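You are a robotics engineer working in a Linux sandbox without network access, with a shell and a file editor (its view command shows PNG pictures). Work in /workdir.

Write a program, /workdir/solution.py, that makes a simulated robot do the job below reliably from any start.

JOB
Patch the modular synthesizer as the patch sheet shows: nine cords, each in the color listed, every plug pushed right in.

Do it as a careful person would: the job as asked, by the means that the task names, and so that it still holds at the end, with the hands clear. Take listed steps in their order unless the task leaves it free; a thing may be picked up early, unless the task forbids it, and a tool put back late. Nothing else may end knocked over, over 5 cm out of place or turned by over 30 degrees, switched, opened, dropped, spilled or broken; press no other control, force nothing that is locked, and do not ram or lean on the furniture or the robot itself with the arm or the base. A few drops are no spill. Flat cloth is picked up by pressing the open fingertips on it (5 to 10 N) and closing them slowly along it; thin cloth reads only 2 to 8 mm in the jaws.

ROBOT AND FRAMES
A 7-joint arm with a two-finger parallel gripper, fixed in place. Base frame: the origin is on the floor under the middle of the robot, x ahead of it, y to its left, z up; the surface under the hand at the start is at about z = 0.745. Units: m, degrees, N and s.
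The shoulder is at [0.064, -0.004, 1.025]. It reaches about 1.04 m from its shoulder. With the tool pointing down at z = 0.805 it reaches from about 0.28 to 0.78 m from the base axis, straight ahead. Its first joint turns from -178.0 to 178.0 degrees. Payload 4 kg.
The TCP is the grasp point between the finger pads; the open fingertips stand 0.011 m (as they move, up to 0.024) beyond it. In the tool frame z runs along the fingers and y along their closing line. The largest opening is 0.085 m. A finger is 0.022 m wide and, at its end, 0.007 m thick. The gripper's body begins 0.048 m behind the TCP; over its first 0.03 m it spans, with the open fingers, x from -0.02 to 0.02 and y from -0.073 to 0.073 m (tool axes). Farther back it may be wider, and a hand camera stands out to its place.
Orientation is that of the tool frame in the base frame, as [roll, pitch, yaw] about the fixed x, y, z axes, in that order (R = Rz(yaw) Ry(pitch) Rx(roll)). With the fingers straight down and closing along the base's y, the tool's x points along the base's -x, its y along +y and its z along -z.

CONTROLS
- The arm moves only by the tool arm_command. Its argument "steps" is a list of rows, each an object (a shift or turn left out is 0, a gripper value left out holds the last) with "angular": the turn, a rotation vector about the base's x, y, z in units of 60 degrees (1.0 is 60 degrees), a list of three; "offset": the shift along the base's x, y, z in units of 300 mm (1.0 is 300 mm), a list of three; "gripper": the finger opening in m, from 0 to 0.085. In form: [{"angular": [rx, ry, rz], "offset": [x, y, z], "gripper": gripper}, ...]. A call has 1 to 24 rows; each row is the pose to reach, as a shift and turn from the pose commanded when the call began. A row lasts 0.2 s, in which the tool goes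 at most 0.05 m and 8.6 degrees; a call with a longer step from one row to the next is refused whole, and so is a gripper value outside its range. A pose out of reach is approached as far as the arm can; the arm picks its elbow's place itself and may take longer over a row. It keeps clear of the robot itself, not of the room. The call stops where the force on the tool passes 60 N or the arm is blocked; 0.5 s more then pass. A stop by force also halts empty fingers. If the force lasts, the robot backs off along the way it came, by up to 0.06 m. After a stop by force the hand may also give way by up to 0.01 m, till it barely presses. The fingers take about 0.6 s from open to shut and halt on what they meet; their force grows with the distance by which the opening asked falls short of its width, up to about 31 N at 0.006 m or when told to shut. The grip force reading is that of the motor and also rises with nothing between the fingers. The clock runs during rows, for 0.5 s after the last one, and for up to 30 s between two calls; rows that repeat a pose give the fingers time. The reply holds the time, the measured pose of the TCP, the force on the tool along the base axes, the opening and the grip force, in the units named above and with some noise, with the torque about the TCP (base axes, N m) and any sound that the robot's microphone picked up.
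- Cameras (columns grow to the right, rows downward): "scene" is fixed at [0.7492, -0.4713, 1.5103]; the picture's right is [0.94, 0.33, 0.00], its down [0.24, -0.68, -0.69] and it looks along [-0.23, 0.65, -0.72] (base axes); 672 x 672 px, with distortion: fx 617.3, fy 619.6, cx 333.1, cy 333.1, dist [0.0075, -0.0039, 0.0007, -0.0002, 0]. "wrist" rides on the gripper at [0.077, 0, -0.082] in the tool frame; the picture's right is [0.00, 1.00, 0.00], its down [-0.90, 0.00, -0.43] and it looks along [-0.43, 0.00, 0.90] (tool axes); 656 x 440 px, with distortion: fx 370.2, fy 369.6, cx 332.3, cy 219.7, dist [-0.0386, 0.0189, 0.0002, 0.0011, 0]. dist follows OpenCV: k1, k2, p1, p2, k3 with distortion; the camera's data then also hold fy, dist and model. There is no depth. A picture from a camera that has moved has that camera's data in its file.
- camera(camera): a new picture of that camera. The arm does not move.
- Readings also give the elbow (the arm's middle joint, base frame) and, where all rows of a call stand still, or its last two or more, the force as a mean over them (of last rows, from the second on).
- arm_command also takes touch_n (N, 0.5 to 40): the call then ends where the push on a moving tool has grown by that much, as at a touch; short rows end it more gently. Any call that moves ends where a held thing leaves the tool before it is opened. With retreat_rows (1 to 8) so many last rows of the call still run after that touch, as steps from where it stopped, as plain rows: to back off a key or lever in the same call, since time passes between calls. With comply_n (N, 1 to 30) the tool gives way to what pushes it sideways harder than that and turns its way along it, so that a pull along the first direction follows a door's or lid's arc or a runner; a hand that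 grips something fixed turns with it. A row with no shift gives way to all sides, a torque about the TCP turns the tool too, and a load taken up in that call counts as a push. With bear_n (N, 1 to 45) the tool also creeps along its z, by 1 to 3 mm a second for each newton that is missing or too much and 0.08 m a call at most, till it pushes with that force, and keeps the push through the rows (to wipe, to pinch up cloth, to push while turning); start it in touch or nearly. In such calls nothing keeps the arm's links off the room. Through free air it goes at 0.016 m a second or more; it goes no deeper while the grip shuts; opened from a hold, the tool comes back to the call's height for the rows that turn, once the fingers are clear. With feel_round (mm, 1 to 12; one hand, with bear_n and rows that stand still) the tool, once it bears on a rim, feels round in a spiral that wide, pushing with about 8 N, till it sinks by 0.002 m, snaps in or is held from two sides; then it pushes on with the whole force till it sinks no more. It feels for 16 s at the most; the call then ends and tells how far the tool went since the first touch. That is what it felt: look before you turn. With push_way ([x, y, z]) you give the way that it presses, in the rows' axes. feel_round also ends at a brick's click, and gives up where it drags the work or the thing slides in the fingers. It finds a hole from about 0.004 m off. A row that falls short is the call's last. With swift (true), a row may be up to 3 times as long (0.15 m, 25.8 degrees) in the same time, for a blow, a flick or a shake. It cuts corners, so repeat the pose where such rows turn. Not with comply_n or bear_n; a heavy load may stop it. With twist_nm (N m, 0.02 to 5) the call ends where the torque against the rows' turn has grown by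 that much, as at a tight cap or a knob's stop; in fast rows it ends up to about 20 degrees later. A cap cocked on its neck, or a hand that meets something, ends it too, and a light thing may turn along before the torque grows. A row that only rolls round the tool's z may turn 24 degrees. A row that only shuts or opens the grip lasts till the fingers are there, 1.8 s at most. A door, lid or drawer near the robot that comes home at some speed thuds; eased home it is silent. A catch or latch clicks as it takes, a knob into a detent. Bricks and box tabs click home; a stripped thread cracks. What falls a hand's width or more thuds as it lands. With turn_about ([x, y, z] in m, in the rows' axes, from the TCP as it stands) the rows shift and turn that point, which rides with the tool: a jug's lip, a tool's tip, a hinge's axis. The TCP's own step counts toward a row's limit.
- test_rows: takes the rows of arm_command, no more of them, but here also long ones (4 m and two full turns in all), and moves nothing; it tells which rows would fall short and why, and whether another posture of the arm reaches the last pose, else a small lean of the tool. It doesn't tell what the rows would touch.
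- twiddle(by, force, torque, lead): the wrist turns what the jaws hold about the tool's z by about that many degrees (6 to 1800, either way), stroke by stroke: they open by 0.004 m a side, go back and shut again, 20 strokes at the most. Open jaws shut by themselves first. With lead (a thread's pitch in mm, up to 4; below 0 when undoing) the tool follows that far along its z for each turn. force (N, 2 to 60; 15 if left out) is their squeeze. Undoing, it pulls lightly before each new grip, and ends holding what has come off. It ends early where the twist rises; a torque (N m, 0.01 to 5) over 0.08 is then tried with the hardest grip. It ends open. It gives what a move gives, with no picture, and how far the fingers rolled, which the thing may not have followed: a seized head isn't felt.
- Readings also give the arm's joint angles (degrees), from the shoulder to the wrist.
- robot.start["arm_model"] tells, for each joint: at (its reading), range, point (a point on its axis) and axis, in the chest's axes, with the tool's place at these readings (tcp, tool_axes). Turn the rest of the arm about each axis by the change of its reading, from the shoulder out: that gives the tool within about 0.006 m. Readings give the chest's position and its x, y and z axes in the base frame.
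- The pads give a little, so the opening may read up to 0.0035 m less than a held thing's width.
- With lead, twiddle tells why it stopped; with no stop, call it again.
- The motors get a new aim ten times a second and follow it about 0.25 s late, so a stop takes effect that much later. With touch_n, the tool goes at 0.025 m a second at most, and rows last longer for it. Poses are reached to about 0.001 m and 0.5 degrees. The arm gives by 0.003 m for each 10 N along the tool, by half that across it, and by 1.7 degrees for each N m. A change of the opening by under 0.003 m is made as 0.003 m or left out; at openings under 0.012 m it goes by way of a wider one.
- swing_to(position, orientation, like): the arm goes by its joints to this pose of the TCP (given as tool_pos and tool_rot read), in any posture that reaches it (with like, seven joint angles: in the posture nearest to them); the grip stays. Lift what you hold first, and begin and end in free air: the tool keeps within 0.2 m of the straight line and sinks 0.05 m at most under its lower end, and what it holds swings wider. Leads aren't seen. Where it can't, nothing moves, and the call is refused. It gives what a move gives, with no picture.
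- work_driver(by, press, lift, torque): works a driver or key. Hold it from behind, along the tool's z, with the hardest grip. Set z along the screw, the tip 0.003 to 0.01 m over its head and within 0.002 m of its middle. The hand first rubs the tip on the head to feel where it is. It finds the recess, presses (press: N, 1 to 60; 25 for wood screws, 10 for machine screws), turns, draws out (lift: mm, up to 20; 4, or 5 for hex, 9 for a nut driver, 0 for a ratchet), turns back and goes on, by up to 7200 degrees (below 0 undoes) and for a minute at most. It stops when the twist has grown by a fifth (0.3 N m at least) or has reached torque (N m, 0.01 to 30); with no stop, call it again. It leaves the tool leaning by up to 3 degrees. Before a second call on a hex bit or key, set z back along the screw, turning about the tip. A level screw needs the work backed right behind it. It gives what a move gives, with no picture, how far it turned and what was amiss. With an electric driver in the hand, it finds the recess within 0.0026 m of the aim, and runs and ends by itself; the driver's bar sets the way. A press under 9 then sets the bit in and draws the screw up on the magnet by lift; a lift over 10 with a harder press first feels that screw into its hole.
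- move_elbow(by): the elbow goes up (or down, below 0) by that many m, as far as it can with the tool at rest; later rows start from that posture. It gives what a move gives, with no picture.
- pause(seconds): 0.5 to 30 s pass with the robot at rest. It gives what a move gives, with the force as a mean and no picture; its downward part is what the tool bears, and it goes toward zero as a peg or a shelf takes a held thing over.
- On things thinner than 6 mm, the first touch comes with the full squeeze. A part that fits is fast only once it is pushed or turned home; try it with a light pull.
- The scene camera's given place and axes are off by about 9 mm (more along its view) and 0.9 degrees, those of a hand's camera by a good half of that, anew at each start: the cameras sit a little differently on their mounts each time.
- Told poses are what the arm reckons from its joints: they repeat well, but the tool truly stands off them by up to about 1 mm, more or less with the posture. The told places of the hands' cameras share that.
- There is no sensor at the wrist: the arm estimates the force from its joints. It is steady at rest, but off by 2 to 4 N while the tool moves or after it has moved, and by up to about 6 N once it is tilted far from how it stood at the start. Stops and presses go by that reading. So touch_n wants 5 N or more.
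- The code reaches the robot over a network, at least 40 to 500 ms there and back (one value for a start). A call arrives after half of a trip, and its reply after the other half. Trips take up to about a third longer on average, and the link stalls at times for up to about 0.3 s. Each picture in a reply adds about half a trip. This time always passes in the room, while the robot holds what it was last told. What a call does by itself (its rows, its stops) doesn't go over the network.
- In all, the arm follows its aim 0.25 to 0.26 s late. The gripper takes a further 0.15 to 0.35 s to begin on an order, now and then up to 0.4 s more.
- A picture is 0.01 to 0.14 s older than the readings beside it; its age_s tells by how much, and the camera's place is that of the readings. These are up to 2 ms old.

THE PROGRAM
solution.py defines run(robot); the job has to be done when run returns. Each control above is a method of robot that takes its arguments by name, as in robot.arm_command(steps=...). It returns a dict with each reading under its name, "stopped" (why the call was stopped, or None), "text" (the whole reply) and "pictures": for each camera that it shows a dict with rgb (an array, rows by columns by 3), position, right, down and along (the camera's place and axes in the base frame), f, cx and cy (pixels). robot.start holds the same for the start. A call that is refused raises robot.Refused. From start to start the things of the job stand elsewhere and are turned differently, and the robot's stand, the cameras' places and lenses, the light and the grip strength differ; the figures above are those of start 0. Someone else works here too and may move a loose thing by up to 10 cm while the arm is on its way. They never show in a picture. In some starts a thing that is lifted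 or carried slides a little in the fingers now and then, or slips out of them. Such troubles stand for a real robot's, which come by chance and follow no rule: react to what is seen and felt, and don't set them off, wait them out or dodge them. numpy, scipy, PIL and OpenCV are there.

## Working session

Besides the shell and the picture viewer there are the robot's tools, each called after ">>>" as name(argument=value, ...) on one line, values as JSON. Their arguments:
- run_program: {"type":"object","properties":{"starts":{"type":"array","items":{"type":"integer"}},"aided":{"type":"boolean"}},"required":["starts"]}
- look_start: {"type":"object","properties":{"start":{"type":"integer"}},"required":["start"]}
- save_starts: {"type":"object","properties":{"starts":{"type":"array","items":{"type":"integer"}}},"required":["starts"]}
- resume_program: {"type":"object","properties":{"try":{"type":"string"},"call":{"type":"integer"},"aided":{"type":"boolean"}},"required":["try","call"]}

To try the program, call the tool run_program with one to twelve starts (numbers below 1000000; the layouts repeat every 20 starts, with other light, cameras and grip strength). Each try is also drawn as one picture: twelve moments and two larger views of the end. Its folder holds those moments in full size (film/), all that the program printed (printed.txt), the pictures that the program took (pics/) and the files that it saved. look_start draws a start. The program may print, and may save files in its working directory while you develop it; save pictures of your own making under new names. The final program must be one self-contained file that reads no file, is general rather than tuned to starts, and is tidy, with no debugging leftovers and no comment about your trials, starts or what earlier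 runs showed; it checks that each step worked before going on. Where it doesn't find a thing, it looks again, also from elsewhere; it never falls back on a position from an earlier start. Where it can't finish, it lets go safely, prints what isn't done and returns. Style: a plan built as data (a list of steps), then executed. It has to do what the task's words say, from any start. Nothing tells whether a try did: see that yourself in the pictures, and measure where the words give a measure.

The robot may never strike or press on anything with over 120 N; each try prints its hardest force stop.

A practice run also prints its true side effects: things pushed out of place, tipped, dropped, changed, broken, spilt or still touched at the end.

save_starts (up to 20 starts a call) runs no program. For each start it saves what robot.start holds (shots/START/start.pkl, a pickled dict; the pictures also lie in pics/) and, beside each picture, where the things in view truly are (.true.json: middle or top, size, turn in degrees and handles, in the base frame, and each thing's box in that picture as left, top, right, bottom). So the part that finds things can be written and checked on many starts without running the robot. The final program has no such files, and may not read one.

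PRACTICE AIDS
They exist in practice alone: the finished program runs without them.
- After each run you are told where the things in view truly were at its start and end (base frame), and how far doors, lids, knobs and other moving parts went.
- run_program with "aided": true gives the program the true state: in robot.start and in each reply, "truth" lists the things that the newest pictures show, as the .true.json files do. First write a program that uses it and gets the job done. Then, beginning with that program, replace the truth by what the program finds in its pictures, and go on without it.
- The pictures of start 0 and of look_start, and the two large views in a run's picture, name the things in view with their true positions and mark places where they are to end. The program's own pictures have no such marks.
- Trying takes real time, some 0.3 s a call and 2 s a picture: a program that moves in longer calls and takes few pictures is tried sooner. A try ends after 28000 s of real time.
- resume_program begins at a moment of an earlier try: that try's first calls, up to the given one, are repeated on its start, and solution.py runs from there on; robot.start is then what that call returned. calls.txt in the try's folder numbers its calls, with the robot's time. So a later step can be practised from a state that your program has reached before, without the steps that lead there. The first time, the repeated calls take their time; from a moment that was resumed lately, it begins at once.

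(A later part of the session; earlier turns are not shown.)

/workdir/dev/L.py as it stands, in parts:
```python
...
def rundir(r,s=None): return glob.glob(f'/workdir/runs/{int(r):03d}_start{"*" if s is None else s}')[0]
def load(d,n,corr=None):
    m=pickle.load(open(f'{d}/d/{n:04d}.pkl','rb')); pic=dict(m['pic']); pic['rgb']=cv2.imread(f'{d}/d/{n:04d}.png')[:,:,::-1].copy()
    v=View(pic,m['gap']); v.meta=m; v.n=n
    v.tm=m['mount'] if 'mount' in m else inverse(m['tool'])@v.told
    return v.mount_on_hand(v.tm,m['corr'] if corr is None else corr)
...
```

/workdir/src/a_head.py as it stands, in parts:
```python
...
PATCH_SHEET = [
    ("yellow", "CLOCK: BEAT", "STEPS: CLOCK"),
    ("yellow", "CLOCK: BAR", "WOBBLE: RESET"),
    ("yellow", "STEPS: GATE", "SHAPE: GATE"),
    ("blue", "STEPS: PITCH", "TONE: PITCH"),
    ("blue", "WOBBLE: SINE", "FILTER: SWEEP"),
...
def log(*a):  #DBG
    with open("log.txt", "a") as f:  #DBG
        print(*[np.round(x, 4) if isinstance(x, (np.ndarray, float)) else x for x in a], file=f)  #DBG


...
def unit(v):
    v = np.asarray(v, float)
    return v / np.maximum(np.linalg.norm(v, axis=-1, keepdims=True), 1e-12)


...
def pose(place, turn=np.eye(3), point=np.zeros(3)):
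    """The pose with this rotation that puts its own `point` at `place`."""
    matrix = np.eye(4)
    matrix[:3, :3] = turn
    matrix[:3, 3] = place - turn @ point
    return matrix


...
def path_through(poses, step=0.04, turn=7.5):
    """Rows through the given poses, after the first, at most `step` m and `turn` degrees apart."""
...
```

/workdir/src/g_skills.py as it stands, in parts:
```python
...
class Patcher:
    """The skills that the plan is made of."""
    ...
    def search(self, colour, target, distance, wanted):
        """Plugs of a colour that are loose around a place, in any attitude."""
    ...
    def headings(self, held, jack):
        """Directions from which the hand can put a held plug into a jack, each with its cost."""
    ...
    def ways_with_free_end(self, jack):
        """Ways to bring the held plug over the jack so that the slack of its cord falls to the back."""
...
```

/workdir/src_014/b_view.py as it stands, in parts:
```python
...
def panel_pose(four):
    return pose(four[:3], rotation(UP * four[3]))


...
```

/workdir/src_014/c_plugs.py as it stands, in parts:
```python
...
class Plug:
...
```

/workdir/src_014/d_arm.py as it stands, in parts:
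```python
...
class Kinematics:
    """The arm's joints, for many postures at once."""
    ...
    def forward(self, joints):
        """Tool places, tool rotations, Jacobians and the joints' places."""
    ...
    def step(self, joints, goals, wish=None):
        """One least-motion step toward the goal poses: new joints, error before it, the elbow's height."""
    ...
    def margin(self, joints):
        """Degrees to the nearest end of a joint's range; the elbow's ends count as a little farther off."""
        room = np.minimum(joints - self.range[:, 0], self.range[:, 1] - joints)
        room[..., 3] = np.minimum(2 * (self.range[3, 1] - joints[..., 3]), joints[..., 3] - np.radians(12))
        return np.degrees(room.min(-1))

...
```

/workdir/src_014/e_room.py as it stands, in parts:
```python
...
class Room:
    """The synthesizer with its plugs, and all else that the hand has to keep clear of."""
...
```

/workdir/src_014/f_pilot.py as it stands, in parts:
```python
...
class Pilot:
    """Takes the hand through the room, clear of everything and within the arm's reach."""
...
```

>>> run_program(starts=[0,3,14,7,2,5,12,4])

```text
start 0: the program ran to its end; ended at 2693 s after 1805 calls; force stops 0; side effects: none; picture: runs/015_start0/film.png
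truly, at the start (base frame, m): yellow synth cord middle [0.27, 0.367, 0.747]; yellow synth plug middle [0.295, 0.274, 0.75], turned 25.0 degrees; yellow synth plug middle [0.326, 0.29, 0.75], turned 112.0 degrees; yellow synth cord middle [0.453, 0.229, 0.748]; yellow synth plug middle [0.529, 0.167, 0.75], turned 75.0 degrees; yellow synth plug middle [0.538, 0.202, 0.75], turned -106.0 degrees; yellow synth cord middle [0.819, -0.081, 0.748]; yellow synth plug middle [0.734, -0.036, 0.75], turned 52.0 degrees; yellow synth plug middle [0.756, -0.008, 0.75], turned -132.0 degrees; blue synth cord middle [0.372, 0.238, 0.748]; blue synth plug middle [0.427, 0.162, 0.75], turned -133.0 degrees; blue synth plug middle [0.451, 0.188, 0.75], turned 45.0 degrees; blue synth cord middle [0.771, -0.142, 0.747]; blue synth plug middle [0.692, -0.088, 0.75], turned 132.0 degrees; blue synth plug middle [0.718, -0.063, 0.75], turned 120.0 degrees; blue synth cord middle [0.361, 0.526, 0.748]
truly, at the end (base frame, m): yellow synth cord middle [0.63, 0.27, 0.83]; yellow synth plug middle [0.686, 0.229, 0.805], turned -134.0 degrees; yellow synth plug middle [0.588, 0.34, 0.806], turned -149.0 degrees; yellow synth cord middle [0.591, 0.376, 0.887]; yellow synth plug middle [0.543, 0.391, 0.806], turned -130.0 degrees; yellow synth plug middle [0.57, 0.361, 0.805], turned -160.0 degrees; yellow synth cord middle [0.572, 0.297, 0.827]; yellow synth plug middle [0.544, 0.181, 0.756], turned 81.0 degrees; yellow synth plug middle [0.515, 0.366, 0.806], turned 50.0 degrees; blue synth cord middle [0.669, 0.248, 0.838]; blue synth plug middle [0.73, 0.178, 0.805], turned -127.0 degrees; blue synth plug middle [0.652, 0.351, 0.808], turned -155.0 degrees; blue synth cord middle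 [0.599, 0.276, 0.838]; blue synth plug middle [0.641, 0.279, 0.805], turned 33.0 degrees; blue synth plug middle [0.55, 0.325, 0.806], turned 2.0 degrees; blue synth cord middle [0.713, 0.149, 0.827]
put a red plug into FILTER: IN: the cord had to be laid anew
put a red plug into FILTER: OUT: the free end had to be laid out anew
put a yellow plug into CLOCK: BAR: the cord had to be laid nearer first
put a yellow plug into WOBBLE: RESET: the free end had to be laid out anew
put a yellow plug into WOBBLE: RESET: the free end had to be laid out anew
put a yellow plug into WOBBLE: RESET: the free end had to be laid out anew
put a yellow plug into WOBBLE: RESET: the free end had to be laid out anew
put a yellow plug into WOBBLE: RESET: the free end had to be laid out anew
put a yellow plug into WOBBLE: RESET: the free end had to be laid out anew
put a yellow plug into WOBBLE: RESET: the free end had to be laid out anew
put a blue plug into STEPS: PITCH: the fingers did not get the plug
put a blue plug into STEPS: PITCH: the fingers did not get the plug
put a blue plug into STEPS: PITCH: the fingers did not get the plug
put a blue plug into STEPS: PITCH: the fingers did not get the plug
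put a blue plug into STEPS: PITCH: the fingers did not get the plug
put a blue plug into STEPS: PITCH: the fingers did not get the plug
put a blue plug into STEPS: PITCH: the fingers did not get the plug
put a blue plug into TONE: PITCH: the fingers did not get the plug
put a yellow plug into WOBBLE: RESET: the arm finds no way to its goal
put a yellow plug into WOBBLE: RESET: the arm finds no way to its goal
put a yellow plug into WOBBLE: RESET: the arm finds no way to its goal
put a yellow plug into WOBBLE: RESET: the arm finds no way to its goal
put a yellow plug into WOBBLE: RESET: the arm finds no way to its goal
put a yellow plug into WOBBLE: RESET: the arm finds no way to its goal
put a yellow plug into WOBBLE: RESET: the arm finds no way to its goal
put a blue plug into STEPS: PITCH: the cord had to be laid anew
check the plugs: no plug is seen in WOBBLE: SINE
not done: put a yellow plug into WOBBLE: RESET; check the plugs

start 3: the program ran to its end; ended at 1658 s after 1201 calls; force stops 0; side effects: none; picture: runs/015_start3/film.png
truly, at the start (base frame, m): yellow synth cord middle [0.391, -0.208, 0.747]; yellow synth plug middle [0.297, -0.226, 0.75], turned 79.0 degrees; yellow synth plug middle [0.31, -0.26, 0.75], turned 36.0 degrees; yellow synth cord middle [0.312, -0.37, 0.748]; yellow synth plug middle [0.223, -0.405, 0.75], turned -56.0 degrees; yellow synth plug middle [0.242, -0.436, 0.75], turned -57.0 degrees; yellow synth cord middle [-0.032, -0.715, 0.747]; yellow synth plug middle [0.001, -0.625, 0.75], turned -2.0 degrees; yellow synth plug middle [0.032, -0.644, 0.75], turned 72.0 degrees; blue synth cord middle [0.257, -0.28, 0.747]; blue synth plug middle [0.184, -0.321, 0.75], turned 142.0 degrees; blue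 synth plug middle [0.213, -0.343, 0.75], turned -38.0 degrees; blue synth cord middle [-0.111, -0.64, 0.748]; blue synth plug middle [-0.068, -0.554, 0.75], turned 134.0 degrees; blue synth plug middle [-0.039, -0.576, 0.75], turned -37.0 degrees; blue synth cord middle [0.558, -0.32, 0.748]
truly, at the end (base frame, m): yellow synth cord middle [0.326, -0.549, 0.871]; yellow synth plug middle [0.255, -0.582, 0.806], turned 154.0 degrees; yellow synth plug middle [0.361, -0.477, 0.805], turned 146.0 degrees; yellow synth cord middle [0.412, -0.481, 0.882]; yellow synth plug middle [0.409, -0.43, 0.806], turned 155.0 degrees; yellow synth plug middle [0.38, -0.458, 0.806], turned 137.0 degrees; yellow synth cord middle [0.399, -0.462, 0.87]; yellow synth plug middle [0.382, -0.403, 0.806], turned -28.0 degrees; yellow synth plug middle [0.342, -0.496, 0.805], turned -71.0 degrees; blue synth cord middle [0.265, -0.588, 0.834]; blue synth plug middle [0.322, -0.515, 0.806], turned 139.0 degrees; blue synth plug middle [0.207, -0.629, 0.805], turned 47.0 degrees; blue synth cord middle [0.231, -0.627, 0.865]; blue synth plug middle [0.228, -0.555, 0.805], turned -55.0 degrees; blue synth plug middle [0.169, -0.667, 0.806], turned -34.0 degrees; blue synth cord middle [0.359, -0.507, 0.865]
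put a yellow plug into STEPS: CLOCK: the arm finds no way to its goal
all nine cords are patched

start 14: the program ran to its end; ended at 1905 s after 1347 calls; force stops 0; side effects: none; picture: runs/015_start14/film.png
truly, at the start (base frame, m): yellow synth cord middle [0.102, 0.541, 0.749]; yellow synth plug middle [0.133, 0.452, 0.75], turned -13.0 degrees; yellow synth plug middle [0.166, 0.468, 0.75], turned -36.0 degrees; yellow synth cord middle [0.268, 0.42, 0.749]; yellow synth plug middle [0.321, 0.341, 0.75], turned -136.0 degrees; yellow synth plug middle [0.347, 0.365, 0.75], turned -93.0 degrees; yellow synth cord middle [0.687, 0.039, 0.748]; yellow synth plug middle [0.622, 0.111, 0.75], turned 32.0 degrees; yellow synth plug middle [0.653, 0.129, 0.75], turned -154.0 degrees; blue synth cord middle [0.34, 0.368, 0.748]; blue synth plug middle [0.387, 0.283, 0.75], turned -141.0 degrees; blue synth plug middle [0.415, 0.306, 0.75], turned 40.0 degrees; blue synth cord middle [0.65, -0.043, 0.748]; blue synth plug middle [0.565, 0.002, 0.75], turned 53.0 degrees; blue synth plug middle [0.588, 0.03, 0.75], turned 51.0 degrees; blue synth cord middle [0.212, 0.649, 0.748]
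truly, at the end (base frame, m): yellow synth cord middle [0.497, 0.423, 0.84]; yellow synth plug middle [0.529, 0.366, 0.805], turned -136.0 degrees; yellow synth cord middle [0.423, 0.501, 0.845]; yellow synth cord middle [0.422, 0.531, 0.828]; blue synth cord middle [0.573, 0.335, 0.887]; blue synth plug middle [0.503, 0.339, 0.806], turned -119.0 degrees; blue synth plug middle [0.616, 0.282, 0.806], turned -137.0 degrees; blue synth cord middle [0.505, 0.357, 0.821]; blue synth plug middle [0.461, 0.432, 0.806], turned 23.0 degrees; blue synth plug middle [0.577, 0.319, 0.806], turned 44.0 degrees; blue synth cord middle [0.449, 0.459, 0.887]; blue synth plug middle [0.48, 0.413, 0.805], turned -131.0 degrees; red synth cord middle [0.565, 0.394, 0.832]; red synth plug middle [0.5, 0.394, 0.806], turned 76.0 degrees; red synth plug middle [0.558, 0.338, 0.805], turned -15.0 degrees; red synth cord middle [0.625, 0.29, 0.887]
put a yellow plug into CLOCK: BEAT: the arm could not carry the plug all the way
put a yellow plug into STEPS: CLOCK: the pin does not find the jack
put a blue plug into FILTER: SWEEP: the free end had to be laid out anew
put a yellow plug into CLOCK: BAR: the arm finds no way to its goal
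put a yellow plug into CLOCK: BAR: the plug is not to be made out where it was
all nine cords are patched

start 7: the program ran to its end; ended at 4095 s after 2636 calls; force stops 0; side effects: none; picture: runs/015_start7/film.png
truly, at the start (base frame, m): yellow synth cord middle [0.163, 0.472, 0.748]; yellow synth plug middle [0.224, 0.398, 0.75], turned 52.0 degrees; yellow synth plug middle [0.247, 0.426, 0.75], turned 51.0 degrees; yellow synth cord middle [0.362, 0.455, 0.748]; yellow synth plug middle [0.404, 0.369, 0.75], turned 39.0 degrees; yellow synth plug middle [0.433, 0.39, 0.75], turned 37.0 degrees; yellow synth cord middle [0.711, 0.008, 0.749]; yellow synth plug middle [0.654, 0.085, 0.75], turned 24.0 degrees; yellow synth plug middle [0.685, 0.1, 0.75], turned 25.0 degrees; blue synth cord middle [0.267, 0.337, 0.748]; blue synth plug middle [0.337, 0.272, 0.75], turned -123.0 degrees; blue synth plug middle [0.357, 0.302, 0.75], turned 58.0 degrees; blue synth cord middle [0.725, -0.038, 0.748]; blue synth plug middle [0.629, -0.035, 0.75], turned 76.0 degrees; blue synth plug middle [0.638, 0.002, 0.751], turned -63.0 degrees; blue synth cord middle [0.313, 0.703, 0.748]
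truly, at the end (base frame, m): yellow synth cord middle [0.576, 0.431, 0.865]; yellow synth plug middle [0.603, 0.356, 0.806], turned -105.0 degrees; yellow synth plug middle [0.502, 0.465, 0.805], turned -122.0 degrees; yellow synth cord middle [0.514, 0.531, 0.851]; yellow synth plug middle [0.456, 0.514, 0.805], turned -146.0 degrees; yellow synth plug middle [0.484, 0.485, 0.805], turned -120.0 degrees; yellow synth cord middle [0.499, 0.459, 0.834]; yellow synth plug middle [0.429, 0.488, 0.806], turned 55.0 degrees; yellow synth plug middle [0.521, 0.445, 0.805], turned 20.0 degrees; blue synth cord middle [0.62, 0.4, 0.845]; blue synth plug middle [0.649, 0.306, 0.805], turned 34.0 degrees; blue synth plug middle [0.539, 0.425, 0.805], turned -131.0 degrees; blue synth cord middle [0.654, 0.325, 0.858]; blue synth plug middle [0.686, 0.267, 0.805], turned -163.0 degrees; blue synth plug middle [0.575, 0.33, 0.805], turned -139.0 degrees; blue synth cord middle [0.522, 0.468, 0.861]
ut a blue plug into STEPS: PITCH: the cord had to be laid nearer first
put a red plug into LEVEL: OUT: the plug is not to be made out where it was
put a red plug into LEVEL: OUT: the plug is not to be made out where it was
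put a red plug into LEVEL: OUT: the plug is not to be made out where it was
put a red plug into LEVEL: OUT: the cord had to be laid nearer first
put a red plug into LEVEL: OUT: the panel is not where it was
put a red plug into LEVEL: OUT: the panel is not where it was
put a red plug into LEVEL: OUT: the panel is not where it was
put a red plug into MAIN: IN: the panel is not where it was
put a red plug into MAIN: IN: the fingers did not get the plug
put a red plug into MAIN: IN: the fingers did not get the plug
put a red plug into MAIN: IN: the panel is not where it was
put a red plug into MAIN: IN: the panel is not where it was
put a red plug into MAIN: IN: the plug is not to be made out where it was
put a red plug into MAIN: IN: the plug is not to be made out where it was
put a red plug into FILTER: OUT: the panel is not where it was
put a red plug into FILTER: OUT: the panel is not where it was
put a red plug into FILTER: OUT: the panel is not where it was
put a red plug into FILTER: OUT: the panel is not where it was
put a red plug into FILTER: OUT: the panel is not where it was
put a red plug into FILTER: OUT: the panel is not where it was
put a red plug into FILTER: OUT: the panel is not where it was
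put a red plug into LEVEL: OUT: the panel is not where it was
put a red plug into LEVEL: OUT: the plug is not to be made out where it was
put a red plug into LEVEL: OUT: the fingers did not get the plug
put a red plug into LEVEL: OUT: the panel is not where it was
put a red plug into LEVEL: OUT: the plug is not to be made out where it was
put a red plug into LEVEL: OUT: the plug is not to be made out where it was
put a red plug into LEVEL: OUT: the panel is not where it was
put a red plug into MAIN: IN: the fingers did not get the plug
put a red plug into MAIN: IN: the panel is not where it was
put a red plug into MAIN: IN: the fingers did not get the plug
put a red plug into MAIN: IN: the cord had to be laid nearer first
put a red plug into MAIN: IN: the cord had to be laid nearer first
put a red plug into MAIN: IN: the plug is not to be made out where it was
put a red plug into MAIN: IN: the plug is not to be made out where it was
not done: put a red plug into FILTER: OUT; put a red plug into LEVEL: OUT; put a red plug into MAIN: IN

start 2: the program ran to its end; ended at 2124 s after 1503 calls; force stops 0; side effects: none; picture: runs/015_start2/film.png
truly, at the start (base frame, m): yellow synth cord middle [0.14, 0.385, 0.748]; yellow synth plug middle [0.217, 0.328, 0.75], turned 66.0 degrees; yellow synth plug middle [0.233, 0.36, 0.75], turned 65.0 degrees; yellow synth cord middle [0.408, 0.259, 0.748]; yellow synth plug middle [0.468, 0.184, 0.75], turned 51.0 degrees; yellow synth plug middle [0.491, 0.211, 0.75], turned 50.0 degrees; yellow synth cord middle [0.817, -0.095, 0.748]; yellow synth plug middle [0.733, -0.048, 0.75], turned 50.0 degrees; yellow synth plug middle [0.756, -0.02, 0.75], turned -136.0 degrees; blue synth cord middle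 [0.285, 0.229, 0.748]; blue synth plug middle [0.335, 0.147, 0.75], turned -139.0 degrees; blue synth plug middle [0.362, 0.171, 0.75], turned 42.0 degrees; blue synth cord middle [0.724, -0.182, 0.748]; blue synth plug middle [0.665, -0.107, 0.75], turned 29.0 degrees; blue synth plug middle [0.697, -0.09, 0.75], turned 27.0 degrees; blue synth cord middle [0.319, 0.52, 0.748]
truly, at the end (base frame, m): yellow synth cord middle [0.586, 0.313, 0.871]; yellow synth plug middle [0.628, 0.248, 0.805], turned -106.0 degrees; yellow synth plug middle [0.512, 0.339, 0.805], turned -113.0 degrees; yellow synth cord middle [0.502, 0.389, 0.887]; yellow synth plug middle [0.459, 0.381, 0.805], turned -98.0 degrees; yellow synth plug middle [0.491, 0.356, 0.805], turned -109.0 degrees; yellow synth cord middle [0.506, 0.33, 0.834]; yellow synth plug middle [0.435, 0.351, 0.805], turned 74.0 degrees; yellow synth plug middle [0.533, 0.322, 0.806], turned 27.0 degrees; blue synth cord middle [0.6, 0.24, 0.83]; blue synth plug middle [0.554, 0.306, 0.805], turned -128.0 degrees; blue synth plug middle [0.681, 0.206, 0.805], turned -79.0 degrees; blue synth cord middle [0.679, 0.22, 0.873]; blue synth plug middle [0.605, 0.218, 0.805], turned 42.0 degrees; blue synth plug middle [0.724, 0.172, 0.806], turned 51.0 degrees; blue synth cord middle [0.526, 0.342, 0.866]
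put a yellow plug into CLOCK: BAR: the cord had to be laid nearer first
put a red plug into LEVEL: OUT: the plug is not to be made out where it was
put a red plug into LEVEL: OUT: the plug is not to be made out where it was
put a red plug into LEVEL: OUT: the plug is not to be made out where it was
put a red plug into LEVEL: OUT: the plug is not to be made out where it was
put a red plug into LEVEL: OUT: the plug is not to be made out where it was
put a red plug into LEVEL: OUT: the plug is not to be made out where it was
put a red plug into LEVEL: OUT: the plug is not to be made out where it was
put a red plug into MAIN: IN: the plug is not to be made out where it was
put a red plug into MAIN: IN: the plug is not to be made out where it was
put a red plug into MAIN: IN: the plug is not to be made out where it was
put a red plug into MAIN: IN: the plug is not to be made out where it was
put a red plug into MAIN: IN: the plug is not to be made out where it was
put a red plug into MAIN: IN: the plug is not to be made out where it was
put a red plug into LEVEL: OUT: the free end had to be laid out anew
all nine cords are patched

start 5: the program crashed; ended at 2858 s after 1500 calls; force stops 0; side effects: yellow patch b is still touched; picture: runs/015_start5/film.png
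truly, at the start (base frame, m): yellow synth cord middle [0.17, 0.442, 0.748]; yellow synth plug middle [0.237, 0.373, 0.75], turned 58.0 degrees; yellow synth plug middle [0.257, 0.402, 0.75], turned -127.0 degrees; yellow synth cord middle [0.36, 0.379, 0.748]; yellow synth plug middle [0.426, 0.31, 0.75], turned 53.0 degrees; yellow synth plug middle [0.445, 0.337, 0.75], turned 54.0 degrees; yellow synth cord middle [0.772, 0.042, 0.748]; yellow synth plug middle [0.712, 0.117, 0.75], turned 29.0 degrees; yellow synth plug middle [0.743, 0.134, 0.75], turned -158.0 degrees; blue synth cord middle [0.306, 0.366, 0.749]; blue synth plug middle [0.327, 0.27, 0.75], turned -160.0 degrees; blue synth plug middle [0.357, 0.287, 0.75], turned -157.0 degrees; blue synth cord middle [0.662, -0.046, 0.748]; blue synth plug middle [0.572, -0.012, 0.75], turned 60.0 degrees; blue synth plug middle [0.591, 0.019, 0.75], turned 59.0 degrees; blue synth cord middle [0.27, 0.649, 0.748]
truly, at the end (base frame, m): yellow synth cord middle [0.471, 0.551, 0.826]; yellow synth plug middle [0.451, 0.526, 0.805], turned -156.0 degrees; yellow synth plug middle [0.479, 0.498, 0.806], turned 50.0 degrees; yellow synth cord middle [0.541, 0.41, 0.829]; yellow synth plug middle [0.602, 0.373, 0.805], turned -132.0 degrees; yellow synth plug middle [0.498, 0.478, 0.806], turned -146.0 degrees; yellow synth cord middle [0.386, 0.508, 0.801]; yellow synth plug middle [0.423, 0.5, 0.806], turned 37.0 degrees; yellow synth plug middle [0.301, 0.61, 0.789], turned -146.0 degrees; blue synth cord middle [0.616, 0.405, 0.878]; blue synth plug middle [0.536, 0.44, 0.805], turned -138.0 degrees; blue synth plug middle [0.65, 0.325, 0.805], turned -127.0 degrees; blue synth cord middle [0.525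, 0.421, 0.826]; blue synth plug middle [0.461, 0.461, 0.806], turned 35.0 degrees; blue synth plug middle [0.555, 0.421, 0.806], turned -18.0 degrees; blue synth cord middle [0.65, 0.342, 0.87]
put a yellow plug into STEPS: CLOCK: the fingers did not get the plug
put a yellow plug into STEPS: GATE: the plug is not to be made out where it was
put a yellow plug into WOBBLE: RESET: the plug is not to be made out where it was
put a yellow plug into WOBBLE: RESET: the plug is not to be made out where it was
put a yellow plug into WOBBLE: RESET: the plug is not to be made out where it was
put a yellow plug into WOBBLE: RESET: the cord had to be laid anew
put a yellow plug into WOBBLE: RESET: the free end had to be laid out anew
put a yellow plug into WOBBLE: RESET: the free end had to be laid out anew
put a yellow plug into WOBBLE: RESET: the free end had to be laid out anew
put a blue plug into TONE: PITCH: the free end had to be laid out anew
Traceback (most recent call last):
  File "solution.py", line 1891, in run
    undone = [step for step in work if not execute(step, patcher, faults)]
                                           ~~~~~~~^^^^^^^^^^^^^^^^^^^^^^^
  File "solution.py", line 1872, in execute
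    step.skill(patcher, *step.arguments)
    ~~~~~~~~~~^^^^^^^^^^^^^^^^^^^^^^^^^^
  File "solution.py", line 1807, in plug_in
    self.second_end(other, jack)
    ~~~~~~~~~~~~~~~^^^^^^^^^^^^^
  File "solution.py", line 1907, in second_end
    _second(self, first, jack)
    ~~~~~~~^^^^^^^^^^^^^^^^^^^
  File "solution.py", line 1776, in second_end
    legs = self.pilot.best_path(self.ways_with_free_end(jack), tether) if grasp.fits_jack else None
           ~~~~~~~~~~~~~~~~~~~~^^^^^^^^^^^^^^^^^^^^^^^^^^^^^^^^^^^^^^^
  File "solution.py", line 1162, in best_path
    _, margins, elbows = self.kinematics.track(self.arm.joints, paths)
                         ~~~~~~~~~~~~~~~~~~~~~^^^^^^^^^^^^^^^^^^^^^^^^
  File "solution.py", line 774, in track
    for k in range(max(map(len, paths))):
                   ~~~^^^^^^^^^^^^^^^^^
ValueError: max() iterable argument is empty

start 12: the program ran to its end; ended at 2379 s after 1651 calls; force stops 0; side effects: none; picture: runs/015_start12/film.png
truly, at the start (base frame, m): yellow synth cord middle [0.167, 0.406, 0.748]; yellow synth plug middle [0.25, 0.358, 0.75], turned 73.0 degrees; yellow synth plug middle [0.262, 0.392, 0.75], turned 72.0 degrees; yellow synth cord middle [0.362, 0.335, 0.748]; yellow synth plug middle [0.42, 0.259, 0.75], turned 50.0 degrees; yellow synth plug middle [0.444, 0.286, 0.75], turned 49.0 degrees; yellow synth cord middle [0.903, 0.049, 0.748]; yellow synth plug middle [0.811, 0.078, 0.75], turned 62.0 degrees; yellow synth plug middle [0.828, 0.11, 0.75], turned -124.0 degrees; blue synth cord middle [0.323, 0.261, 0.748]; blue synth plug middle [0.37, 0.177, 0.75], turned -141.0 degrees; blue synth plug middle [0.397, 0.2, 0.75], turned 40.0 degrees; blue synth cord middle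 [0.745, -0.045, 0.748]; blue synth plug middle [0.65, -0.036, 0.75], turned 76.0 degrees; blue synth plug middle [0.66, -0.002, 0.75], turned 74.0 degrees; blue synth cord middle [0.376, 0.655, 0.748]
truly, at the end (base frame, m): yellow synth cord middle [0.575, 0.375, 0.868]; yellow synth plug middle [0.603, 0.302, 0.805], turned -115.0 degrees; yellow synth plug middle [0.502, 0.41, 0.805], turned -123.0 degrees; yellow synth cord middle [0.488, 0.49, 0.859]; yellow synth plug middle [0.455, 0.46, 0.805], turned -161.0 degrees; yellow synth plug middle [0.483, 0.43, 0.805], turned -20.0 degrees; yellow synth cord middle [0.49, 0.45, 0.856]; yellow synth plug middle [0.428, 0.434, 0.805], turned 21.0 degrees; yellow synth plug middle [0.52, 0.391, 0.805], turned -12.0 degrees; blue synth cord middle [0.62, 0.333, 0.833]; blue synth plug middle [0.649, 0.253, 0.806], turned -173.0 degrees; blue synth plug middle [0.538, 0.371, 0.805], turned -123.0 degrees; blue synth cord middle [0.653, 0.275, 0.858]; blue synth plug middle [0.576, 0.276, 0.806], turned 42.0 degrees; blue synth plug middle [0.686, 0.214, 0.805], turned 40.0 degrees; blue synth cord middle [0.391, 0.402, 0.782]
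put a yellow plug into CLOCK: BAR: the cord had to be laid nearer first
put a yellow plug into CLOCK: BAR: the plug is not to be made out where it was
put a yellow plug into CLOCK: BAR: the plug is not to be made out where it was
put a yellow plug into CLOCK: BAR: the cord had to be laid nearer first
put a yellow plug into WOBBLE: RESET: the free end had to be laid out anew
put a yellow plug into WOBBLE: RESET: the free end had to be laid out anew
put a yellow plug into WOBBLE: RESET: the free end had to be laid out anew
put a yellow plug into WOBBLE: RESET: the free end had to be laid out anew
put a blue plug into SHAPE: OUT: the arm finds no way to its goal
put a blue plug into TONE: PITCH: the free end had to be laid out anew
put a blue plug into TONE: PITCH: the free end had to be laid out anew
put a blue plug into TONE: PITCH: the free end had to be laid out anew
put a blue plug into TONE: PITCH: the free end had to be laid out anew
put a blue plug into TONE: PITCH: the free end had to be laid out anew
put a blue plug into TONE: PITCH: the free end had to be laid out anew
put a blue plug into TONE: PITCH: the free end had to be laid out anew
put a blue plug into TONE: PITCH: the arm finds no way to its goal
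put a blue plug into TONE: PITCH: the arm finds no way to its goal
put a blue plug into TONE: PITCH: the arm finds no way to its goal
put a blue plug into TONE: PITCH: the arm finds no way to its goal
put a blue plug into TONE: PITCH: the arm finds no way to its goal
put a blue plug into TONE: PITCH: the arm finds no way to its goal
put a blue plug into TONE: PITCH: the arm finds no way to its goal
not done: put a blue plug into TONE: PITCH

start 4: the program ran to its end; ended at 3079 s after 2124 calls; force stops 0; side effects: none; picture: runs/015_start4/film.png
truly, at the start (base frame, m): yellow synth cord middle [0.218, 0.408, 0.747]; yellow synth plug middle [0.304, 0.365, 0.75], turned 151.0 degrees; yellow synth plug middle [0.314, 0.4, 0.75], turned 75.0 degrees; yellow synth cord middle [0.474, 0.361, 0.748]; yellow synth plug middle [0.506, 0.271, 0.75], turned 33.0 degrees; yellow synth plug middle [0.537, 0.289, 0.75], turned 31.0 degrees; yellow synth cord middle [0.839, -0.008, 0.748]; yellow synth plug middle [0.75, 0.028, 0.75], turned 58.0 degrees; yellow synth plug middle [0.769, 0.058, 0.75], turned -129.0 degrees; blue synth cord middle [0.351, 0.317, 0.747]; blue synth plug middle [0.387, 0.231, 0.75], turned -143.0 degrees; blue synth plug middle [0.416, 0.252, 0.75], turned 36.0 degrees; blue synth cord middle [0.644, 0.013, 0.748]; blue synth plug middle [0.562, 0.064, 0.75], turned 49.0 degrees; blue synth plug middle [0.587, 0.091, 0.75], turned 47.0 degrees; blue synth cord middle [0.448, 0.665, 0.748]
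truly, at the end (base frame, m): yellow synth cord middle [0.644, 0.353, 0.819]; yellow synth plug middle [0.597, 0.437, 0.805], turned -140.0 degrees; yellow synth plug middle [0.694, 0.324, 0.805], turned -132.0 degrees; yellow synth cord middle [0.573, 0.519, 0.867]; yellow synth plug middle [0.554, 0.488, 0.805], turned -164.0 degrees; yellow synth plug middle [0.58, 0.457, 0.806], turned -18.0 degrees; yellow synth cord middle [0.601, 0.448, 0.834]; yellow synth plug middle [0.525, 0.464, 0.806], turned 42.0 degrees; yellow synth plug middle [0.615, 0.416, 0.805], turned -31.0 degrees; blue synth cord middle [0.671, 0.317, 0.825]; blue synth plug middle [0.632, 0.396, 0.805], turned -135.0 degrees; blue synth plug middle [0.737, 0.272, 0.806], turned -120.0 degrees; blue synth cord middle [0.736, 0.286, 0.866]; blue synth plug middle [0.772, 0.231, 0.805], turned 123.0 degrees; blue synth plug middle [0.665, 0.299, 0.805], turned 40.0 degrees; blue synth cord middle [0.448, 0.665, 0.748]
find the synthesizer: the pictures of the panel and the fingers do not agree
put a yellow plug into CLOCK: BAR: the cord had to be laid nearer first
put a blue plug into LEVEL: GAIN: the plug cannot be gripped
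put a blue plug into LEVEL: GAIN: the cord had to be laid anew
put a blue plug into STEPS: PITCH: no blue cord can be taken
put a blue plug into STEPS: PITCH: no blue cord can be taken
put a blue plug into STEPS: PITCH: no blue cord can be taken
put a blue plug into STEPS: PITCH: no blue cord can be taken
put a blue plug into STEPS: PITCH: no blue cord can be taken
put a blue plug into STEPS: PITCH: no blue cord can be taken
put a blue plug into STEPS: PITCH: no blue cord can be taken
put a blue plug into TONE: PITCH: no blue cord can be taken
put a blue plug into TONE: PITCH: no blue cord can be taken
put a blue plug into TONE: PITCH: no blue cord can be taken
put a blue plug into TONE: PITCH: no blue cord can be taken
put a blue plug into TONE: PITCH: no blue cord can be taken
put a blue plug into TONE: PITCH: no blue cord can be taken
put a blue plug into TONE: PITCH: no blue cord can be taken
put a red plug into LEVEL: OUT: the pin does not find the jack
put a blue plug into STEPS: PITCH: no blue cord can be taken
put a blue plug into STEPS: PITCH: no blue cord can be taken
put a blue plug into STEPS: PITCH: no blue cord can be taken
put a blue plug into STEPS: PITCH: no blue cord can be taken
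put a blue plug into STEPS: PITCH: no blue cord can be taken
put a blue plug into STEPS: PITCH: no blue cord can be taken
put a blue plug into STEPS: PITCH: no blue cord can be taken
put a blue plug into TONE: PITCH: no blue cord can be taken
put a blue plug into TONE: PITCH: no blue cord can be taken
put a blue plug into TONE: PITCH: no blue cord can be taken
put a blue plug into TONE: PITCH: no blue cord can be taken
put a blue plug into TONE: PITCH: no blue cord can be taken
put a blue plug into TONE: PITCH: no blue cord can be taken
put a blue plug into TONE: PITCH: no blue cord can be taken
not done: put a blue plug into STEPS: PITCH; put a blue plug into TONE: PITCH
```

```bash
cd /workdir; cp -r src src_015; for d in runs/015_*; do echo "== $d: $(grep -E '^RESULT ' $d/log.txt | sed -E 's/RESULT [A-Z]+: [A-Z]+ //; s/ surface.*//; s/NO SNAP/N/; s/snap/S/; s/\(0, 0\) //; s/load //; s/, /,/' | tr '\n' '|' | tr -d ' ')"; echo "   R2: $(grep -E '^RESULT2' $d/log.txt | sed -E 's/RESULT2 [A-Z]+: [A-Z]+ //; s/NO SNAP/N/; s/snap/S/; s/load //' | awk '{printf "%s%s/%s|", $1,$2,$3*1000}')"; grep -E "^(UNPLUG|PANEL)" $d/log.txt | tr '\n' '|' | cut -c1-250; echo; done
```

```text
== runs/015_start0: S17.1|S13.8|S17.2|N(1.8,0)20.2|N21.0|S15.1|S12.4|N(-1.8,0)17.4|S12.9|S14.0|S17.1|S12.6|S9.7|S18.3|S11.7|S13.9|N(1.8,0)20.6|S11.0|S18.1|
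   R2: S13.8/5.6|S17.0/6.4|S16.3/6.8|S12.9/6.4|
UNPLUG TONE: RAMP 0.0092 0.0176|UNPLUG TONE: PITCH 0.0092 0.0192|

== runs/015_start12: S18.5|S11.0|S9.4|N20.7|S18.6|N20.8|S9.9|S10.4|S8.8|S20.2|S9.7|N22.5|S14.6|N20.5|S11.3|S(1.8,0)16.6|N21.0|
   R2: S16.7/6.3|S11.7/6|S16.7/6.3|S16.8/6.3|S16.4/6.3|

== runs/015_start14: S14.8|N20.4|N22.4|S10.0|N20.7|S(1.8,0)16.2|S14.4|S16.5|S18.1|S16.6|S17.6|S(1.8,0)17.2|S(1.8,0)16.0|S19.8|S13.8|S19.6|S14.5|S13.7|
   R2: S16.0/6.4|S20.3/6.4|S16.4/6.7|

== runs/015_start2: N20.5|S13.8|S16.8|S12.5|S12.1|S14.0|S15.5|N20.6|S(3.6,0)13.3|N21.9|N11.5|S12.8|N21.3|S(3.6,0)13.0|S19.9|S(1.8,0)15.8|S(1.8,0)14.8|N22.1|
   R2: S20.3/6.4|S17.9/6.7|S15.4/6.4|S12.8/6.7|S14.1/6.1|S18.2/6.4|

== runs/015_start3: S11.1|N14.5|N(1.8,0)21.3|S16.2|S15.7|S9.7|S21.4|N18.0|S5.7|S10.9|S14.8|S18.1|S13.4|S20.5|N22.3|S16.0|N21.0|S18.6|S12.9|
   R2: S12.1/5.9|S12.1/6.7|S16.7/6.3|S13.6/5.6|S17.1/6.3|
UNPLUG WOBBLE: SINE 0.0092 0.018|

== runs/015_start4: S12.4|S13.5|S13.2|S(1.8,0)15.8|S(1.8,0)10.9|S15.6|S(1.8,0)15.9|S13.0|S17.8|S11.1|S12.3|S12.6|S14.4|S11.5|S15.2|S12.7|S12.8|
   R2: 
UNPLUG SHAPE: OUT 0.0092 0.0182|

== runs/015_start5: S16.3|S(-1.8,0)17.6|S(3.6,0)15.1|S19.4|S9.2|S17.7|S21.1|S18.3|S9.5|S11.3|S(1.8,0)16.7|S14.5|S(3.6,0)18.4|N20.8|S12.5|S15.0|S16.6|S12.5|S(1.8,0)18.3|S7.2|
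   R2: S12.1/5.9|
UNPLUG CLOCK: BEAT 0.0094 0.0177|UNPLUG WOBBLE: SINE 0.0094 0.0177|UNPLUG CLOCK: BAR 0.0094 0.0176|

== runs/015_start7: S12.5|S9.0|S13.5|S16.7|S18.4|S14.7|S15.4|S12.8|S19.1|S8.9|S7.7|N(-1.8,0)20.7|N21.8|S(1.8,0)20.4|S11.1|S(-1.8,0)21.5|N(1.8,0)20.3|S12.3|
   R2: S14.8/5.9|S16.3/6.3|S17.6/6.7|
UNPLUG CLOCK: BEAT 0.0092 0.0182|UNPLUG CLOCK: BEAT 0.0092 0.0177|UNPLUG WOBBLE: SINE 0.0092 0.0183|
```

View /workdir/runs/015_start14/film.png

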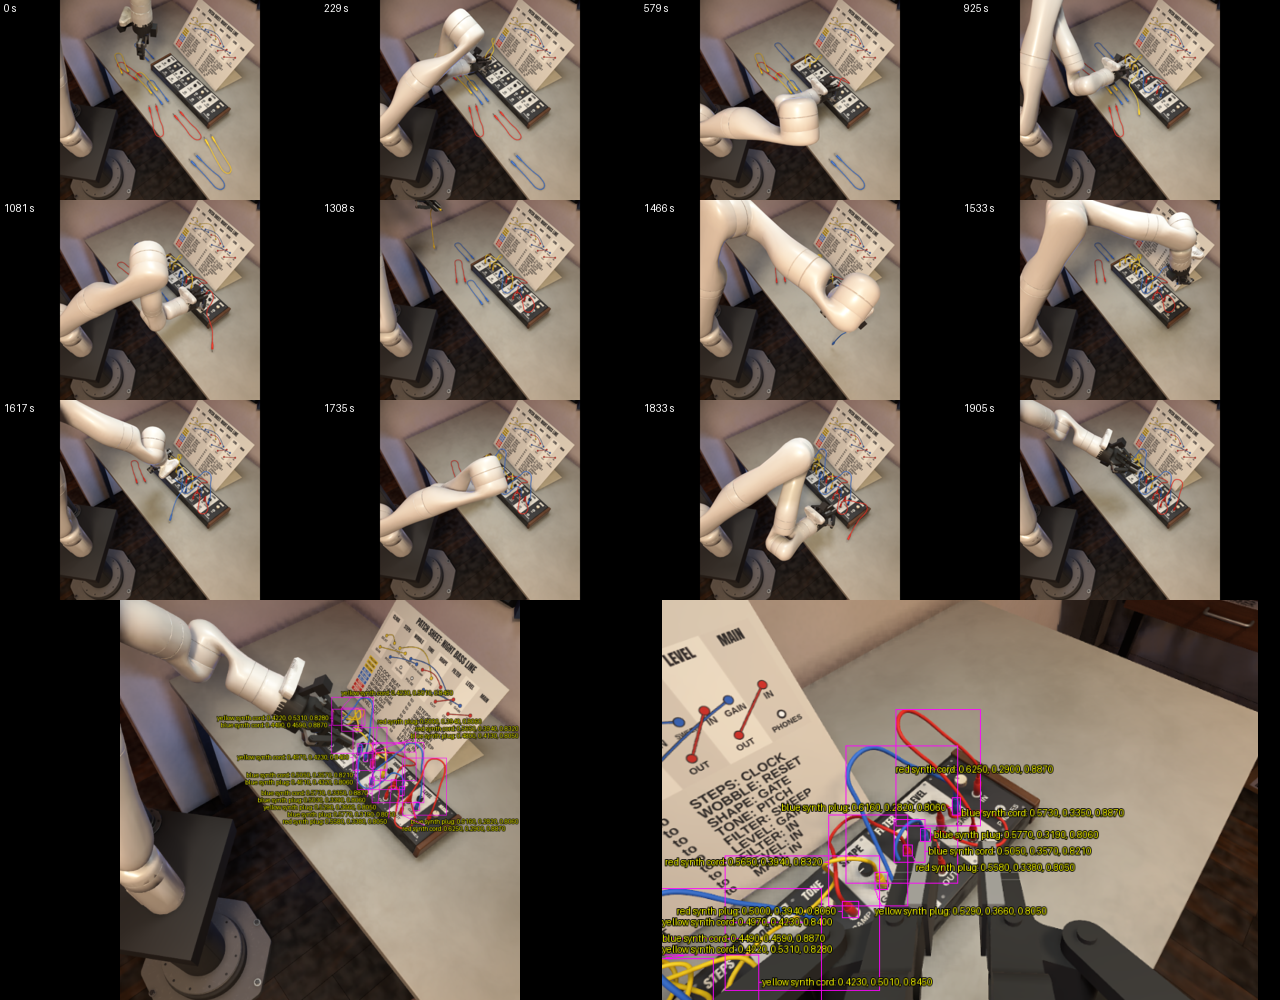

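```bash
cd /workdir; cat > dev/ctx.sh <<'E'
#!/bin/bash
# ctx.sh run start "trouble text" [nth] : the log of that attempt without the motion lines
f=/workdir/runs/$(printf %03d $1)_start$2/log.txt
awk -v pat="$3" -v nth="${4:-1}" '/^STEP/{buf=""} {buf=buf $0 "\n"} /^TROUBLE/ && $0 ~ pat {n++; if(n==nth){printf "%s", buf; exit}}' $f | tr -s ' ' | grep -vE "${SKIP:-^ (#|push|panel moved)}" | cut -c1-${W:-220}
E
chmod +x dev/ctx.sh; dev/ctx.sh 15 0 "laid out anew" 2;  dev/ctx.sh 15 0 "laid out anew" 4; dev/ctx.sh 15 12 "laid out anew" 1; dev/ctx.sh 15 12 "laid out anew" 6; dev/ctx.sh 15 5 "laid out anew" 2; dev/ctx.sh 15 14 "laid out anew" 1; dev/ctx.sh 15 0 "laid out anew" 1
```

```text
STEP put a yellow plug into WOBBLE: RESET 0
 search [837, 841, 843] [ -48. -116. -41.][ 0.4 -0.7 -0.6]0.24
 free fit [845, 847] gaps [-0.1 5.3 21.1] tilt -41.0 misfit 0.21 spread 48
 free fit [845, 847, 849] gaps [-0.1 5.3 21.2] tilt -41.2 misfit 0.21 spread 48
 take [ -49. -115. -41.] [ 0.37 -0.65 -0.66] misfit 0.21 near 0.18 68 1 [-0.21 -0.62 0.76] 0.0
 held [-0.0129 -0.0001 0.0268] [-0.9264 0.0024 0.3764] 0.0092 30.5
 paths 24 ok 0 best margin -1.0
 paths 36 ok 18 best margin 65.9702
 path 0 0.4 61.478
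TROUBLE the free end had to be laid out anew
STEP put a yellow plug into WOBBLE: RESET 2
 search [889, 891, 893] [ -16. -148. -44.][ 0.5 -0.8 -0.4]0.20
 free fit [895, 897] gaps [-0.1 2.3 12.1] tilt -24.1 misfit 0.22 spread 54
 free fit [895, 897, 899] gaps [-0.3 2.1 12. ] tilt -24.4 misfit 0.20 spread 54
 take [ -16. -148. -44.] [ 0.51 -0.76 -0.41] misfit 0.20 near 0.14 68 1 [-0.1 -0.39 0.91] 0.0
 held [-0.013 0. 0.0275] [-0.9257 0.0034 0.3784] 0.0092 31.1
 paths 24 ok 0 best margin -1.0
 paths 36 ok 18 best margin 65.7147
 path 0 0.4 61.6759
TROUBLE the free end had to be laid out anew
STEP put a yellow plug into WOBBLE: RESET 0
 search [756, 758, 760] [-332. -84. -42.][-0.5 -0.9 0. ]0.27
 free fit [762, 764] gaps [ 0.7 -0.4 2.8] tilt -7.7 misfit 0.22 spread 39
 free fit [762, 764, 766] gaps [ 0.7 -0.4 2.9] tilt -7.9 misfit 0.24 spread 39
 take [-332. -85. -46.] [-0.52 -0.85 -0.12] misfit 0.24 near 0.27 68 1 [-0.12 -0.03 0.99] 0.0
 held [-0.0135 0.0006 0.0266] [-0.928 -0.0045 0.3726] 0.0093 40.9
 paths 24 ok 0 best margin -1.0
 paths 36 ok 18 best margin 43.212
 path 0 0.4 43.212
TROUBLE the free end had to be laid out anew
STEP put a blue plug into TONE: PITCH 1
 search [1152, 1154, 1156] [-324. -152. -44.][-0.9 -0.5 0.1]0.36
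 free fit [1158, 1160] gaps [2.8 0.2 0.4] tilt -0.5 misfit 0.20 spread 37
 free fit [1158, 1160, 1162] gaps [ 0.1 -1.5 0.8] tilt -5.4 misfit 0.29 spread 38
 take [-325. -152. -46.] [-0.87 -0.49 -0.03] misfit 0.33 near 0.57 68 1 [-0. 0. 1.] 0.0
 held [-0.0124 0.0005 0.0287] [-0.9265 -0.002 0.3763] 0.0093 40.8
 paths 24 ok 0 best margin -1.0
 paths 36 ok 18 best margin 63.2592
 path 0 0.4 62.6365
TROUBLE the free end had to be laid out anew
STEP put a yellow plug into WOBBLE: RESET 5
 search [1059, 1061, 1063] [-358. -166. -42.][-0.8 -0.6 -0. ]0.41
 free fit [1065, 1067] gaps [3.3 1.4 3. ] tilt -3.9 misfit 0.51 spread 39
 free fit [1065, 1067, 1069] gaps [5.5 2.9 3.2] tilt -0.7 misfit 0.50 spread 47
 free fit [1065, 1067, 1069, 1071] gaps [ 0.7 -0. 3.9] tilt -9.4 misfit 0.58 spread 48
 take [-359. -165. -46.] [-0.83 -0.53 -0.17] misfit 0.58 near 0.87 68 1 [-0.1 0.02 0.99] 12.8
 held [-0.0133 0.0002 0.0277] [-0.9273 0.003 0.3744] 0.0094 30.9
 paths 24 ok 0 best margin -1.0
 paths 36 ok 18 best margin 58.3251
 path 0 0.4 54.4565
TROUBLE the free end had to be laid out anew
STEP put a blue plug into FILTER: SWEEP 0
 search [533, 537, 539] [ 125. -121. -47.][ 0.9 -0.3 -0.2]0.22 [ -5. -124. -44.][ 1. -0.2 0.1]0.25 [ -9. -160. -43.][ 1. -0.1 0.1]0.26
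 free fit [543, 545] gaps [ 0.9 -0.1 3.3] tilt -8.1 misfit 0.18 spread 35
 free fit [543, 545, 547] gaps [ 0.6 -0.3 3.3] tilt -8.6 misfit 0.18 spread 35
 take [ 125. -122. -46.] [ 0.94 -0.32 -0.14] misfit 0.19 near 0.20 110 1 [ 0.06 -0.12 0.99] 9.4086
 held [-0.0173 0.0002 0.0166] [-0.9401 0.0016 -0.341 ] 0.0092 37.6
 paths 36 ok 18 best margin 61.7196
 path 0 0.4 61.7196
TROUBLE the free end had to be laid out anew
STEP put a red plug into FILTER: OUT 0
 search [675, 677, 679] [ 77. -87. -38.][ 0.1 -0.5 -0.9]0.41
 free fit [681, 683] gaps [ 1.2 8.7 28.4] tilt -55.4 misfit 0.41 spread 36
 free fit [681, 683, 685] gaps [ 0.9 8.5 28.6] tilt -56.5 misfit 0.43 spread 37
 take [ 76. -88. -38.] [ 0.08 -0.51 -0.86] misfit 0.37 near 0.62 70 -1 [-0.59 -0.61 0.53] 10.7401
 held [0.0008 0.0003 0.0214] [9.403e-01 6.000e-04 3.405e-01] 0.0092 30.8
 paths 36 ok 24 best margin 41.2781
 path 6 1.4 14.3402
TROUBLE the free end had to be laid out anew
```

```bash
cd /workdir/dev; cat >> L.py <<'E'

import re
class FakeArm:
    def __init__(s,start): s.kinematics=Kinematics(pickle.load(open(f'/workdir/shots/{start%20}/start.pkl','rb')))
def state(run,start,n):
    """Patcher as it was after call n (joints, pose, plugged, held)"""
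    d=rundir(run,start); text=open(d+'/log.txt').read(); i=re.search(rf'^    #{n} ',text,re.M).end(); j=text.index('\n',i); before=text[:j]
    nums=lambda s: np.array([float(x) for x in s.split()])
    p=Patcher.__new__(Patcher); p.arm=FakeArm(start); p.failed=[]; p.loose=[]; p.dropped=None
    p.room=Room(panel_pose(nums(re.findall(r'calibrated \[([^\]]*)\]',before)[-1])))
    col={j:c for c,*js in PATCH_SHEET for j in js}
    for k,jack in re.findall(r'^(RESULT|UNPLUG) (\w+: \w+)',before,re.M):
        if k=='RESULT': p.room.plugged[jack]=col[jack]
        else: p.room.plugged.pop(jack,None)
    p.arm.joints=np.radians(nums(re.findall(r'F \[[^\]]*\] [\d.]+ \[([^\]]*)\]',before)[-1]))
    pl,tu,_,_=p.arm.kinematics.forward(p.arm.joints[None]); p.arm.aim=p.arm.pose=pose(pl[0],tu[0])
    h=re.findall(r'held \[([^\]]*)\] \[([^\]]*)\]',before)
    if h: p.held=Plug('red',nums(h[-1][0])*[1,0,1],unit(nums(h[-1][1])*[1,0,1]))
    p.pilot=Pilot(p.arm,p.room); p.d=d
    return p
E
grep -n -B3 -m1 "paths 24 ok 0" ../runs/015_start0/log.txt | cut -c1-200; cat > t16.py <<'E'
from L import *
p=state(15,0,852); k=p.arm.kinematics
print([(round(float(c),1),round(float(np.degrees(np.arctan2(*(h@p.room.panel[:3,:2])))))) for c,h in p.headings(p.held,'WOBBLE: RESET')])
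ch=p.ways_with_free_end('WOBBLE: RESET')
for c,legs in ch[::8]:
    path=path_through([p.arm.aim]+[t for l in legs for t in l]); j=p.arm.joints[None].copy()
    for i,g in enumerate(path):
        for _ in range(3): j,e,h=k.step(j,g[None])
        if i%2==0 or e[0]>0.003: print(i,np.degrees(j[0]).round().astype(int),'%.4f'%e[0],k.margin(j).round())
    print()
    break
E
python t16.py
```

```text
1260-    #852 look [ 0.2 -0.1 -0.4] [-0.   0.2 -0. ]
1261-  held [-0.0129 -0.0001  0.0268] [-0.9264  0.0024  0.3764] 0.0092 30.5
1262-    #853 rows3 t=1268.4 w=1692 [0.5462, 0.1999, 0.8217] [-0.3 -0.1 -0.3] F [1.1, 1.4, 0.3] 0.0092 [ 24  39  18 102 -46  40  95]
1263:  paths 24 ok 0 best margin -1.0
[(1.8, 0), (2.9, -8), (2.9, 8)]
0 [ 26  41  17 100 -45  39  93] 0.0000 [78.]
2 [ 29  34  21  97 -39  48  86] 0.0000 [69.]
4 [ 34  32  26  91 -36  53  73] 0.0000 [64.]
6 [ 42  35  31  82 -34  56  52] 0.0000 [61.]
8 [ 48  39  37  70 -32  63  32] 0.0000 [54.]
10 [ 47  39  32  83 -39  44  41] 0.0000 [71.]
12 [ 37  36  16  98 -55  22  62] 0.0010 [86.]
13 [ 10  38 -23 105 -75  -2  94] 0.0102 [80.]
14 [-10  51 -54 112 -48 -25  81] 0.0479 [66.]
16 [-19  69 -64 123 -17 -48  71] 0.0004 [44.]
18 [-21  81 -62 126  -1 -57  70] 0.0000 [38.]
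```

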